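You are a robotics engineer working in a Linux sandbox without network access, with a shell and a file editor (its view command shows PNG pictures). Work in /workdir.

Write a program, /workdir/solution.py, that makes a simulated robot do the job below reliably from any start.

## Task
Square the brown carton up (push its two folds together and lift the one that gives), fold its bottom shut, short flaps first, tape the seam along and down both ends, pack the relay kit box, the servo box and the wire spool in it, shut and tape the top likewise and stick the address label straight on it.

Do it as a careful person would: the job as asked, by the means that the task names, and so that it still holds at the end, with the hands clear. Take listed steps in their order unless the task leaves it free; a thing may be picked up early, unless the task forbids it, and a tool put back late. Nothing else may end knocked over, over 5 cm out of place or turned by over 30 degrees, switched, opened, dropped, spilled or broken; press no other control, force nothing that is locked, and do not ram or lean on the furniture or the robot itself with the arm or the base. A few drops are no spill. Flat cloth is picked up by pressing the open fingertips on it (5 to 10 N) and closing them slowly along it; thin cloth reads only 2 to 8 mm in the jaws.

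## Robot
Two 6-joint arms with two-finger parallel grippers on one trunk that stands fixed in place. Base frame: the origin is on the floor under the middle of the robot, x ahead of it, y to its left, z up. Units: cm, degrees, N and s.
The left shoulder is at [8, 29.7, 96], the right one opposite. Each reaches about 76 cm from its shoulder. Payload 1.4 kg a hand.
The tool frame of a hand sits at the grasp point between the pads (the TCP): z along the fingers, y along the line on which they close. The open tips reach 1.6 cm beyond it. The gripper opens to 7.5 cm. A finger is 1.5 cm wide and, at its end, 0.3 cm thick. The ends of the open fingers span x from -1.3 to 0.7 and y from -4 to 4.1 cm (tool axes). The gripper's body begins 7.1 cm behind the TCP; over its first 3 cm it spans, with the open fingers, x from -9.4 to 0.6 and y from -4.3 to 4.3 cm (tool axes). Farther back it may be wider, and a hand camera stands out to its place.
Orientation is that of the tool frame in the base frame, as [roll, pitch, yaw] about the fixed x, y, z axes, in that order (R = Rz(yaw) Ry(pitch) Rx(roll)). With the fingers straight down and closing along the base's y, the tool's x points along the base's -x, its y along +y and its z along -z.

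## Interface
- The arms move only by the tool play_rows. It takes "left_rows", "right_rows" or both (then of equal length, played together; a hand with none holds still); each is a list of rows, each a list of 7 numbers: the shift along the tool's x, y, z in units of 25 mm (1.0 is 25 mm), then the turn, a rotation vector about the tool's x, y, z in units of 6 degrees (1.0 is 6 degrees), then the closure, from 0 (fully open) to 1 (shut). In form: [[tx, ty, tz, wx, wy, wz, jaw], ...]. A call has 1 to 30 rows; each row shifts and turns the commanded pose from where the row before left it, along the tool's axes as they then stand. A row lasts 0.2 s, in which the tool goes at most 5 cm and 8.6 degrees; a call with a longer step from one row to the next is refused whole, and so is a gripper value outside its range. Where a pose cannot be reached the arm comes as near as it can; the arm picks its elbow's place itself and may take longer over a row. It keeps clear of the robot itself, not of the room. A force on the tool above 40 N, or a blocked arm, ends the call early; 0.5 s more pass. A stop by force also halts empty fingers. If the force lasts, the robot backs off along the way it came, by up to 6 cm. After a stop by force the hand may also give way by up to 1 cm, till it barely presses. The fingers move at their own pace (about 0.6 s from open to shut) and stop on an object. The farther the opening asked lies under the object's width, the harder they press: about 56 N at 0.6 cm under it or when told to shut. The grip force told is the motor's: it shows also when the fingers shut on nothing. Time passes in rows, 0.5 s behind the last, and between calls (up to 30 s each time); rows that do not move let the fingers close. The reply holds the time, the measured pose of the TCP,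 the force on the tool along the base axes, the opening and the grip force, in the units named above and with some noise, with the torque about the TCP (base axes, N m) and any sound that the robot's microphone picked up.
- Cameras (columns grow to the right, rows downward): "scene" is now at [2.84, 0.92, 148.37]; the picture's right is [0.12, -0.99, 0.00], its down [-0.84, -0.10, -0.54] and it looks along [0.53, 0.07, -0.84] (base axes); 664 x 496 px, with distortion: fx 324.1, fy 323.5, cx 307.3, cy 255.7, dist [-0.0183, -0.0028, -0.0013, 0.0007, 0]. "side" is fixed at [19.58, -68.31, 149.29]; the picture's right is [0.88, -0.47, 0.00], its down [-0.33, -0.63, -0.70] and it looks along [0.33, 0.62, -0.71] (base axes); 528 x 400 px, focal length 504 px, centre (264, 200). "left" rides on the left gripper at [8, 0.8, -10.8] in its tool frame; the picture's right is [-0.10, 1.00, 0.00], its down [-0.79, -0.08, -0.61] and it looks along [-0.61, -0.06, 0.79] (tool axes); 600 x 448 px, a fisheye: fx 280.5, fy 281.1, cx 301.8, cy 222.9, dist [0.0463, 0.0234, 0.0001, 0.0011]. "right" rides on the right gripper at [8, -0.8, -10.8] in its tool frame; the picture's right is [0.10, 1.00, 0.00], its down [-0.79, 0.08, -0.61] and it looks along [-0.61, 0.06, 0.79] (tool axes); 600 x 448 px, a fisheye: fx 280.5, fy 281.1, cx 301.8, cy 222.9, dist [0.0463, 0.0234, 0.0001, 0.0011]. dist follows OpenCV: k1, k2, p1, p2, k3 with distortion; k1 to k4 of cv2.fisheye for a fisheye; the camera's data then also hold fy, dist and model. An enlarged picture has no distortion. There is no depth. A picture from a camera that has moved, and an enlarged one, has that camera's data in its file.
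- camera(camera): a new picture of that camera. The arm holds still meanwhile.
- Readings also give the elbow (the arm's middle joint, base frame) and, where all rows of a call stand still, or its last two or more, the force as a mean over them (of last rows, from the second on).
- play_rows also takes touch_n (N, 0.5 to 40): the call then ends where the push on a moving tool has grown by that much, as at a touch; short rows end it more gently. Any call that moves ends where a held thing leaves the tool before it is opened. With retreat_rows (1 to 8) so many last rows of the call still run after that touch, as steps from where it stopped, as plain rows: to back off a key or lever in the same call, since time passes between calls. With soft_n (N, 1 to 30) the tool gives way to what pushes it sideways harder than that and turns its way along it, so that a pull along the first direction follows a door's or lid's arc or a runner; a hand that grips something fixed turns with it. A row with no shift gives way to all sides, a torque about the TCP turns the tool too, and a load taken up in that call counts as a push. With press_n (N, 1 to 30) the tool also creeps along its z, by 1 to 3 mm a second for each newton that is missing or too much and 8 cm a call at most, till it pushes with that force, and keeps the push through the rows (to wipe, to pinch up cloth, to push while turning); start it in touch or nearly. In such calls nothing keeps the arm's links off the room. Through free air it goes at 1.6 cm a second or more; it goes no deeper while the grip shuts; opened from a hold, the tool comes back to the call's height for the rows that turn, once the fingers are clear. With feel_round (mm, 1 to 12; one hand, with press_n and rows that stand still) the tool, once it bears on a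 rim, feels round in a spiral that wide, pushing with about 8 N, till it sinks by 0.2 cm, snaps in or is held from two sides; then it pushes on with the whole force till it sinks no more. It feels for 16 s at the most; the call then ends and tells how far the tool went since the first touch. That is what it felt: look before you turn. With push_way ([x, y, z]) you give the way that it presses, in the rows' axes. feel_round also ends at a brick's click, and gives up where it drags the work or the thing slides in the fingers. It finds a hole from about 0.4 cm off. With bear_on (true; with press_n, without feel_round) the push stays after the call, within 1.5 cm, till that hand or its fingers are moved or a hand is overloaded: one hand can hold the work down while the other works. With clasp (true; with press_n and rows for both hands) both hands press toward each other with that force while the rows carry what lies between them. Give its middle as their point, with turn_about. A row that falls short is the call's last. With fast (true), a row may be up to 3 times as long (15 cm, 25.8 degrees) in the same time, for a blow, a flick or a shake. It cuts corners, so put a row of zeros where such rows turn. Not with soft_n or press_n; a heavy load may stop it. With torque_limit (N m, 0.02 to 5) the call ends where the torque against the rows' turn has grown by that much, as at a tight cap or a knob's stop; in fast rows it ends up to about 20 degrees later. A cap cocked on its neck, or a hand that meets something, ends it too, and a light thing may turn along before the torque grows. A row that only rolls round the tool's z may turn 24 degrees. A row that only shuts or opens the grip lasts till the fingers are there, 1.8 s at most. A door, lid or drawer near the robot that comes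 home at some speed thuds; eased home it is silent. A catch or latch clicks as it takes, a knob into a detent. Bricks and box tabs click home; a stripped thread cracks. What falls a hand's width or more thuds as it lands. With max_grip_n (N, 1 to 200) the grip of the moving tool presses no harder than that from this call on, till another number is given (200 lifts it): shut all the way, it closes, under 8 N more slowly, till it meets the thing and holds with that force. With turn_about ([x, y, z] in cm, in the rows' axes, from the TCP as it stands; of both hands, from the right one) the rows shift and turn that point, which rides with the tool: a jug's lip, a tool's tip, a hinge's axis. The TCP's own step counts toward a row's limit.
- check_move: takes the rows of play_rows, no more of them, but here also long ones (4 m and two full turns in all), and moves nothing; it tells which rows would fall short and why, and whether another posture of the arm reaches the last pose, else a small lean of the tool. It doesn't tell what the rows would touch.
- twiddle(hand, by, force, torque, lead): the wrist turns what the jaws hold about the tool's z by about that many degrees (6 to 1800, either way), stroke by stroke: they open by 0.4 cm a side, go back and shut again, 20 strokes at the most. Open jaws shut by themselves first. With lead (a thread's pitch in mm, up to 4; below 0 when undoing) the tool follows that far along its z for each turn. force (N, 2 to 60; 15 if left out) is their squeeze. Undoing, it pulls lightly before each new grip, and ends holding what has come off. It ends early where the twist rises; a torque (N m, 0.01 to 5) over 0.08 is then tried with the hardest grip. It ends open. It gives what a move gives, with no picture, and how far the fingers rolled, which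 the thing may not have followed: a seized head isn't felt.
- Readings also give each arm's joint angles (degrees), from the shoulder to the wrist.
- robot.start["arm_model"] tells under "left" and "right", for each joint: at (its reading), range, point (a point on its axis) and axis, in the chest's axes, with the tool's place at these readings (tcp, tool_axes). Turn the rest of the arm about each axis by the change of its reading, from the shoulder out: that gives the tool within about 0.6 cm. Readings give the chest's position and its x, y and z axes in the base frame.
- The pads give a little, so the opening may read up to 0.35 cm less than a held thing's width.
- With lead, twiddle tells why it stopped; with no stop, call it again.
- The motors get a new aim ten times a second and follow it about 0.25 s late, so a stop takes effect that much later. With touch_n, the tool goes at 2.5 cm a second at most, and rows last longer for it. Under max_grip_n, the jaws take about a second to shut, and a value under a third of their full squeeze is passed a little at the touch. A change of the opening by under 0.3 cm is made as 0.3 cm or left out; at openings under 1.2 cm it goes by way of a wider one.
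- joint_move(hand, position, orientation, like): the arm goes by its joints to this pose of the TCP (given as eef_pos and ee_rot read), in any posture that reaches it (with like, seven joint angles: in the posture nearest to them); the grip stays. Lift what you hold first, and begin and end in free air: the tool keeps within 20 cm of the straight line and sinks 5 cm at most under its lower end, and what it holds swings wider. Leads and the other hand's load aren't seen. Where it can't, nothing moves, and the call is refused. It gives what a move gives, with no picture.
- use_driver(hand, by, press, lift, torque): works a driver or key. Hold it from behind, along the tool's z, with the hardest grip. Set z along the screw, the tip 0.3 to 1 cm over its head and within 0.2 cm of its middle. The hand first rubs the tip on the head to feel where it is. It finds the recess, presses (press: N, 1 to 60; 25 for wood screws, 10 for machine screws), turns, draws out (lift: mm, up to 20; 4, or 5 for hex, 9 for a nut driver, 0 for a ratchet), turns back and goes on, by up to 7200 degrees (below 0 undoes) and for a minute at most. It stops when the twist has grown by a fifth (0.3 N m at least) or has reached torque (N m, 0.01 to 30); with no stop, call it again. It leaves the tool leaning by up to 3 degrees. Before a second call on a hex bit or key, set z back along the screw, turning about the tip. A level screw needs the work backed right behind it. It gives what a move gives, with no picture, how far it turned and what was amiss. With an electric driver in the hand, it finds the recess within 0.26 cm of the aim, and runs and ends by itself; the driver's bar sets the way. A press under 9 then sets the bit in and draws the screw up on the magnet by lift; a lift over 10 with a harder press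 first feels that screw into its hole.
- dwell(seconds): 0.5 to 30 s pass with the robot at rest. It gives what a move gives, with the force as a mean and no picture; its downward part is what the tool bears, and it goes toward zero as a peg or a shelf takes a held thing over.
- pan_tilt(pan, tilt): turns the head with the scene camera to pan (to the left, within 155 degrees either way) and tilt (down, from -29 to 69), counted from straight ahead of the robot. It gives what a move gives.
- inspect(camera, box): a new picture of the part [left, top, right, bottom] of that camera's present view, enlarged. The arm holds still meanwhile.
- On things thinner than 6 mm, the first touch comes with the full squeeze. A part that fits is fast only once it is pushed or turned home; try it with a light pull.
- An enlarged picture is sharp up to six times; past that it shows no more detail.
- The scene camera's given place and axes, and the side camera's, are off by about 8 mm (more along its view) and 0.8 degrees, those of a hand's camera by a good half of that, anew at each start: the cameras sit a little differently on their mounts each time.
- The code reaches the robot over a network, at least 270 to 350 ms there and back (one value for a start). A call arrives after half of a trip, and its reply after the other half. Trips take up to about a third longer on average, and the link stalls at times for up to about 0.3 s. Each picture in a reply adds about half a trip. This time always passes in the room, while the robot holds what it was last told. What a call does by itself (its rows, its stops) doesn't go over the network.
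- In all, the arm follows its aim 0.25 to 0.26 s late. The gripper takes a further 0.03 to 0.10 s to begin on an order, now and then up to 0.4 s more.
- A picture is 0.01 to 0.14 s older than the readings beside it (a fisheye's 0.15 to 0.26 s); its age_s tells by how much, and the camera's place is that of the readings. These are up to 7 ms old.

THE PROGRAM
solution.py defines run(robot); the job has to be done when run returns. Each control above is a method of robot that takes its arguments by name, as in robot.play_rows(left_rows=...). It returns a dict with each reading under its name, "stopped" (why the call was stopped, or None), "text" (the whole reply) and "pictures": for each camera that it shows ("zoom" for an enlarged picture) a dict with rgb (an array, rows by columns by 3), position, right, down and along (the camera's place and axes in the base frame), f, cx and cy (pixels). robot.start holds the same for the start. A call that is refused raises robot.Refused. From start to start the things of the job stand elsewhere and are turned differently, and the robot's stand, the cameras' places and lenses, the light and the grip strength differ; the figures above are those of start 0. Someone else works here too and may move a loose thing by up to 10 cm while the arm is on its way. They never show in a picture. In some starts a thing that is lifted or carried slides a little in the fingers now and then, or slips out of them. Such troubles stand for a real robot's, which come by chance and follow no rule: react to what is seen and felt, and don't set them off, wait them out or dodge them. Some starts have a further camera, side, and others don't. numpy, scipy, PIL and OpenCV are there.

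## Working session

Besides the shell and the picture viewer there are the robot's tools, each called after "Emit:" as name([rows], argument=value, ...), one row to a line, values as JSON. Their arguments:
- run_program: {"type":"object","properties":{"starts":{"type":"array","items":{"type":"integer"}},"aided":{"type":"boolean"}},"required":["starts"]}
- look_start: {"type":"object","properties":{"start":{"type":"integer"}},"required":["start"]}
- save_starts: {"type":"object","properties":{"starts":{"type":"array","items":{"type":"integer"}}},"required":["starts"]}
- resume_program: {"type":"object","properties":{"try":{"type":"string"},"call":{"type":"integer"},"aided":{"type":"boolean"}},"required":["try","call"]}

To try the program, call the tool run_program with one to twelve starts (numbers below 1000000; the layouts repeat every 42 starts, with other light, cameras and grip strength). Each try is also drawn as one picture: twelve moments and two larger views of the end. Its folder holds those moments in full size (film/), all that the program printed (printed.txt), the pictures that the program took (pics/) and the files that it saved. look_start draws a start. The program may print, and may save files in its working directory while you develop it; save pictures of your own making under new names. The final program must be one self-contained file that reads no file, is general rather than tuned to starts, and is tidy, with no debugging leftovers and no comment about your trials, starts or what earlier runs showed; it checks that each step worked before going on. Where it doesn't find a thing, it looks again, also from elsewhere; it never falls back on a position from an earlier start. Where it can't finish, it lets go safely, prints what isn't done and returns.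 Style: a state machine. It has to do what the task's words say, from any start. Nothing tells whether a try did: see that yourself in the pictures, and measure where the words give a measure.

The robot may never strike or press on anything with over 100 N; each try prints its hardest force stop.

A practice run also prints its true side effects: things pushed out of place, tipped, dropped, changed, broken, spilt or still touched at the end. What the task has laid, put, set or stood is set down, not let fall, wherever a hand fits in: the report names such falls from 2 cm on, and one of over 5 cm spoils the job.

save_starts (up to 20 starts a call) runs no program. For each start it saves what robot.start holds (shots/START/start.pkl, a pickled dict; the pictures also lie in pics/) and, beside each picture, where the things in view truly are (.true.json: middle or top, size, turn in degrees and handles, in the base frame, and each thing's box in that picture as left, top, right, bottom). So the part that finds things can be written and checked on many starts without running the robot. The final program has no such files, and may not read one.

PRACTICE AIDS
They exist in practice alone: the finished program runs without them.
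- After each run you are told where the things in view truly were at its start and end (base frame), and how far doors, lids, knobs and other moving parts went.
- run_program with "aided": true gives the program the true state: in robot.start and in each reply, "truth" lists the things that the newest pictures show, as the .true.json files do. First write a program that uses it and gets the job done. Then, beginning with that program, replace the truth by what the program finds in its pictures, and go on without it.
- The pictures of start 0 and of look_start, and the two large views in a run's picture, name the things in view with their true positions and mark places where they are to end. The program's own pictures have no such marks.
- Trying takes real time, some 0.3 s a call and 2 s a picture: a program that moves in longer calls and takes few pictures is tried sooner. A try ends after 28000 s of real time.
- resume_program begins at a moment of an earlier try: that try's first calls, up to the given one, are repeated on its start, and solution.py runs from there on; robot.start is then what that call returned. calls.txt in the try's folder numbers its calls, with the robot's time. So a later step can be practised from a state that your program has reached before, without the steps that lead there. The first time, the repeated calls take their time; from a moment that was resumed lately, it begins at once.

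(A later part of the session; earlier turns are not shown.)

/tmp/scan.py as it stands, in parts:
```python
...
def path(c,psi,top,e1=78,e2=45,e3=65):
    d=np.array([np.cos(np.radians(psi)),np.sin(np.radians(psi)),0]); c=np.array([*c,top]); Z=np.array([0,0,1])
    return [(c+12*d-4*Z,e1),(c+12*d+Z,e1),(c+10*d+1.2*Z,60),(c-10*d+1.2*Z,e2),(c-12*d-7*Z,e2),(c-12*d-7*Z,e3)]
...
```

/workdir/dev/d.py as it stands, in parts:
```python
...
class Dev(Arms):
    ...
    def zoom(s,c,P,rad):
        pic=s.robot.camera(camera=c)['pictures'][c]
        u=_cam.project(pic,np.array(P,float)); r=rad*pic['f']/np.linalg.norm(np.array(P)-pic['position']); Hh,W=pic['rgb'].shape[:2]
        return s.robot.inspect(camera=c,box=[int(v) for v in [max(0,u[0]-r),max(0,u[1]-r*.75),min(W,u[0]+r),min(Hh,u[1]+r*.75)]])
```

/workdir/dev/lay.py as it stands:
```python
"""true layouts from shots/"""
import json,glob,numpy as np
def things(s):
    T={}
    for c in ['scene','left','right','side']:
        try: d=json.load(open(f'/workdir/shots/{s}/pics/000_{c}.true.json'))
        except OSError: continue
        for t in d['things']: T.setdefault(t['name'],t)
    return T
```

```bash
cd /workdir; ls runs/046_start11/pics | tail; ls runs/049_start11/pics | tail -5; python3 - <<'E'
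import cv2,glob,numpy as np
f=sorted(glob.glob('runs/046_start11/pics/*zoom.png'))[-6:]
ims=[cv2.resize(cv2.imread(x),(500,375)) for x in f]
cv2.imwrite('view/m.png',np.vstack([np.hstack(ims[:3]),np.hstack(ims[3:6])]))
E
awk '/^def run/,0' runs/028_start11/solution.py; awk '/^def run/,0' runs/048_start11/solution.py; awk '/^def run/,0' runs/049_start11/solution.py
```

```text
319_side.json
319_side.png
321_side.json
321_side.png
323_side.json
323_side.png
331_scene.json
331_scene.png
332_zoom.json
332_zoom.png
404_scene.png
405_zoom.json
405_zoom.png
406_left.json
406_left.png
def run(robot):
    b=Dev(robot); b.jaw={h:1. for h in HANDS}
    c,a,d=b.truth('start'); phi=heading(d)-90
    def both(*S,**k): b.follow([{h:C(h,*s) for h in HANDS} for s in S],**k)
    def W(): return round(np.linalg.norm(b.point('left')-b.point('right')),2)
    for h in HANDS: t=time.time(); b.travel(h,C(h,c+[0,0,3],phi,14,0)); print(time.time()-t)
    both((c+[0,0,.3],phi,12,0)); b.truth('near')
    both((c+[0,0,.3],phi,9.3,0),step=.5); b.truth('sq %s'%W()); b.show('sq')
    c1=A(43,-12,90.5)
    both((c1,-8,9.3,0),step=1.5); b.truth('lift %s'%W()); b.show('lift')
    for t in (25,50,75):
        both((c1,-8,9.3,t-12),(c1,-8,9.3,t),step=1.5); b.truth('rot%d %s'%(t,W()))
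    both((A(43,-12,86.5),-8,9.3,75),step=1); b.truth('down'); b.show('down')
    both((A(43,-12,86.5),-8,13,75),step=1); b.truth('free')
    both((A(40,-12,96),-8,16,55)); b.truth('free')
def run(robot):
    b=Dev(robot); h='left'
    b.travel('right',tip_at(A(45,-48,92),pointing(-20,60)))
    b.env['feeder']=Box([58.9,12.5,77.8],[5.1,6,3.8])
    R=pointing(0,22,90); P=A(49.8+1.7,12.5,81.5-.2)
    if inverse(h,*tip_at(P,R))[1]<inverse(h,*tip_at(P,pointing(0,22,-90)))[1]: R=pointing(0,22,-90)
    def rep(tag,c=('side',)):
        b.truth(tag,('side','scene'),quiet=True); print(tag,b.T.get('address label')); b.show(tag,h)
        for k in c: b.zoom(k,b.point(h)+[4,0,-1],10) if k!='left' else robot.camera(camera=k)
    b.line(h,tip_at(P-[5,0,0],R),jaw=.35)
    b.line(h,tip_at(P,R),step=.5); rep('in',('side','left'))
    b.grip(h,1); rep('shut',('side','left'))
    b.shift(h,[-1,0,1.],step=.5); rep('lift',('side',))
    b.shift(h,[-3,0,3],step=.5); rep('pull',('side',))
    b.shift(h,[-3,0,5],step=.7); rep('off',('side','left'))
def run(robot):
    b=Dev(robot); h='left'; psi=-40; d=-rz(psi)@X; w=np.cross(Z,-d); top=A(47.6,-14,92.1)
    L=lambda P:A((P-top)@d,(P-top)@w,P[2]-92.1)
    roll=90*np.sign(b.aim[h][1][:,1]@pointing(0,22,90)[:,1])
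    def rep(tag,c=('scene',)):
        b.truth(tag,('scene',),quiet=True); t=b.T.get('address label'); print(tag,t and (L(np.array(t['centre'])),t['yaw']+90-psi,t['tilt'],np.array(t['foot_top_z'])-92.1),'tip',L(b.point(h)),'r',L(b.point('right')))
        for k in c: b.zoom(k,top+3*w,12) if k!='left' else robot.camera(camera=k)
    T=lambda s,z,pit=22:tip_at(top+s*d+3*w+[0,0,z],pointing(psi,pit,roll))
    b.shift(h,[-3,0,11]); b.line(h,T(1.8,9),step=1.5); rep('hover')
    b.line(h,T(1.8,6),step=.5); rep('touch')
    b.line(h,T(3,4,24),step=.5); rep('4')
    b.line(h,T(3.7,2,26),T(3.95,.3,28),step=.5); rep('down',('scene','left'))
    R=pointing(30,55,0); P=lambda s,ww,z:tip_at(top+s*d+ww*w+[0,0,z],R)
    b.env['carton']=Box(top-[0,0,9],[10.9,7.9,9],rz(psi))
    b.travel('right',P(-4,3,4),jaw=1); b.line('right',P(-4,3,.3),step=.5); b.line('right',pressing('right',P(-4,3,.3),[0,0,-6]),step=.5); rep('pressed',())
    b.line(h,T(3.95,.9,28),step=.15,jaw=.84,jaws_over=(0,1)); rep('open',('left',))
    b.line(h,T(8,1.5,28),step=.5); rep('out',('left',))
    b.line(h,T(12,6,28)); b.line('right',P(-4,3,4),step=.5); b.shift('right',[0,-14,2]);rep('free',('scene','left'))Traceback (most recent call last):
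  File "<stdin>", line 4, in <module>
    return _nx.concatenate(arrs, 0, dtype=dtype, casting=casting)
           ~~~~~~~~~~~~~~~^^^^^^^^^^^^^^^^^^^^^^^^^^^^^^^^^^^^^^^
ValueError: all the input array dimensions except for the concatenation axis must match exactly, but along dimension 1, the array at index 0 has size 1500 and the array at index 1 has size 1000
```

View /workdir/view/m.png

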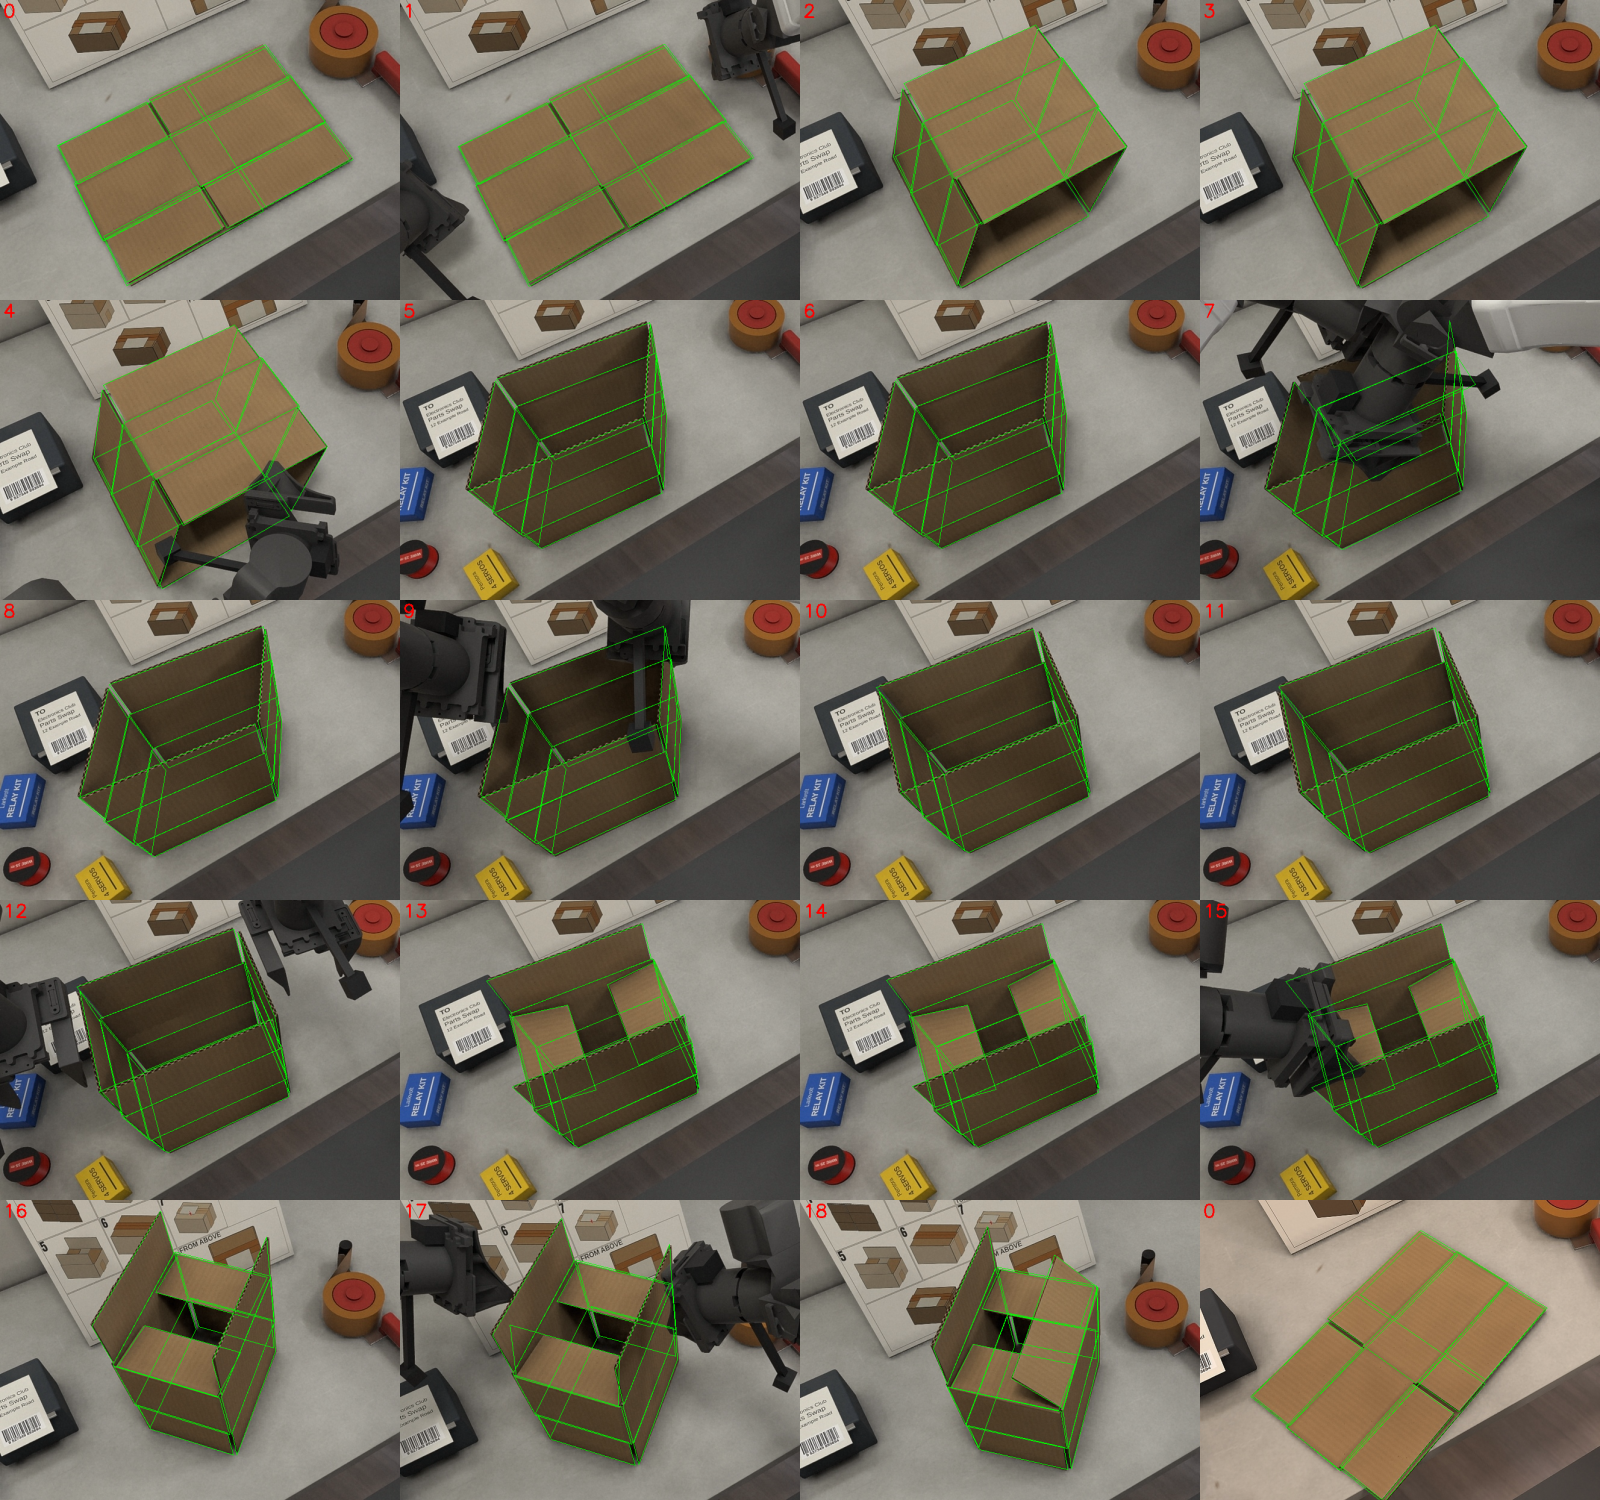

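View /workdir/start0/pics/000_scene.png

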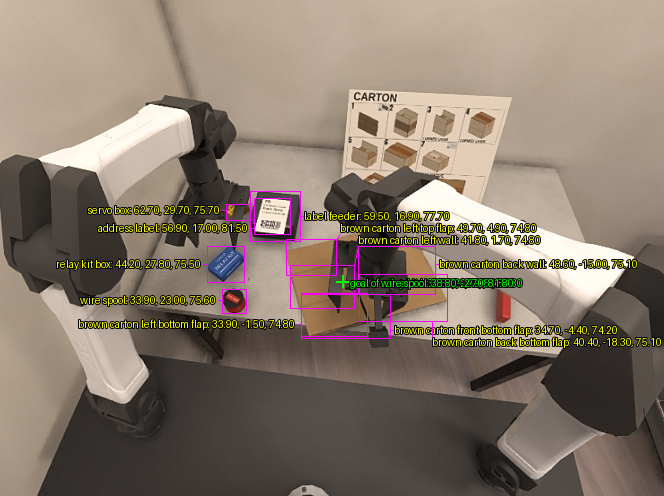

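```bash
cd /workdir; python3 - <<'E'
import cv2,glob,numpy as np,sys
sys.path[:0]=['dev']
f=sorted(glob.glob('runs/046_start11/pics/*zoom.png'))+sorted(glob.glob('runs/049_start11/pics/*zoom.png'))[-1:]
ims=[cv2.resize(cv2.imread(x),(500,375)) for x in f][-6:]
cv2.imwrite('view/m.png',np.vstack([np.hstack(ims[:3]),np.hstack(ims[3:6])]))
E
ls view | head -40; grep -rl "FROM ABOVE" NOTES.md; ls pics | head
```

```text
m.png
```

View /workdir/view/m.png

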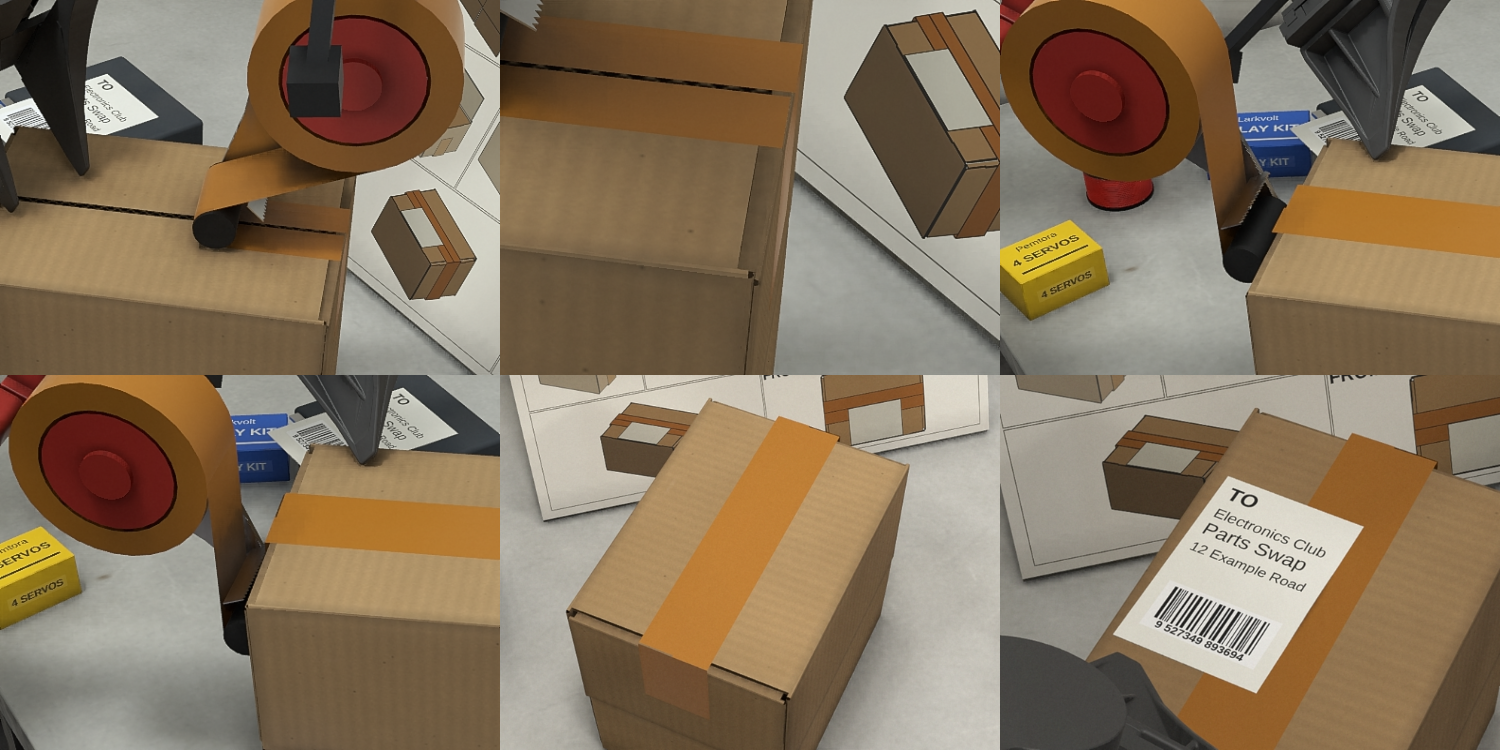

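```bash
cd /workdir; grep -h "commanded pose" runs/*/printed.txt | cut -c1-520 | sed 's/[0-9.]\+/#/g' | sort | uniq -c | sort -rn | head -8; grep -h "held thing\|left the tool" runs/*/printed.txt | cut -c1-300 | head -2; grep -n "joint_move" -r dev/*.py runs/04*/solution.py | head -3; cat dev/layouts.py | head -40; grep -n "tape" runs/047_start11/printed.txt runs/049_start11/printed.txt | cut -c1-300 | head -5
```

```text
      5 STOP stopped in row # (left hand): the force on the tool passed its limit at # N (the readings are from after the stop); the commanded pose is now the measured one
      3   STOP@# stopped in row # (left hand): the force on the tool changed by as much as was asked; the commanded pose now li
      2 STOP stopped in row # (right hand): the held thing left the tool; the commanded pose is now the measured one
      2 STOP stopped in row # (right hand): the force on the tool changed by as much as was asked; the commanded pose now lies on the row's line, as far along as the tool got
      2 STOP stopped in row # (right hand): the arm was blocked; the commanded pose is now the measured
      2 STOP stopped in row # (left hand): the force on the tool changed by as much as was asked; the commanded pose now lies on the row's line, as far along as the tool got
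      2   STOP@# stopped in row # (right hand): the force on the tool changed by as much as was asked; the commanded pose now l
      1 STOP stopped in row # (right hand): the force on the tool passed its limit at # N (the readings are from after the stop); the commanded pose is now the measured one
STOP stopped in row 8 (right hand): the held thing left the tool; the commanded pose is now the measured one
STOP stopped in row 8 (right hand): the held thing left the tool; the commanded pose is now the measured one
"""rooms for offline planning"""
import sys; sys.path[:0]=['/workdir/dev']
from prog import *
import lay,surv
np.set_printoptions(precision=2,suppress=True,linewidth=170,legacy='1.25')
def layout(s):
    T=lay.things(s)
    if s in surv.S: T={**surv.truth(s),**T}
    r=Room()
    for n in ITEMS: r.places[n]=vec(*T[n]['centre'][:2],T[n]['yaw'])
    t=T['address label']; r.places['label']=vec(*t['centre'][:2],t['yaw']+90)
    t=T['brown carton inside']; h=t['yaw']; c=np.array(t['top'])+rz(h)@vec(7.5,4.5,0); flat=Carton(vec(c[0],c[1],h),90,2)
    th={9:40,27:40,21:-42}.get(s,0)
    n=rz(th)@X; d=min((flat.points.reshape(-1,3)@n).min()-2,min(r.places[k][:2]@n[:2] for k in ITEMS)-5); r.edge=vec(*(d*n)[:2],th)
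    t=T.get('red tape gun')
    if t: g=np.array(t['centre'])-rz(t['yaw']+4)@vec(9.5,1.15,0); r.places['gun']=vec(g[0],g[1],t['yaw']+4)
    else:
        g=flat.centre+rz(th)@vec(-4,-32,0); r.places['gun']=vec(g[0],g[1],th+12)
    l=d*n+rz(th)@vec(41,flat.centre@rz(th)@Y-10,0); r.places['leaflet']=vec(l[0],l[1],th)
    y=max((rz(-th)@vec(*p[:2],0))[1] for p in r.places.values())+14; y=max(y,(rz(-th)@vec(15,43,0))[1],(rz(-th)@vec(-15,43,0))[1]); w=rz(th)@vec(40,y,0); r.places['wall']=vec(w[0],w[1],th)
    return r,flat
runs/047_start11/printed.txt:2:{'name': 'red tape gun', 'centre': [49.1, -46.7, 76.9], 'size': [30.7, 12.5, 5.8], 'yaw': 54.0, 'tilt': 0, 'foot_top_z': [74.0, 79.8], 'handles': [[45.0, -55.2, 76.9]]}
```

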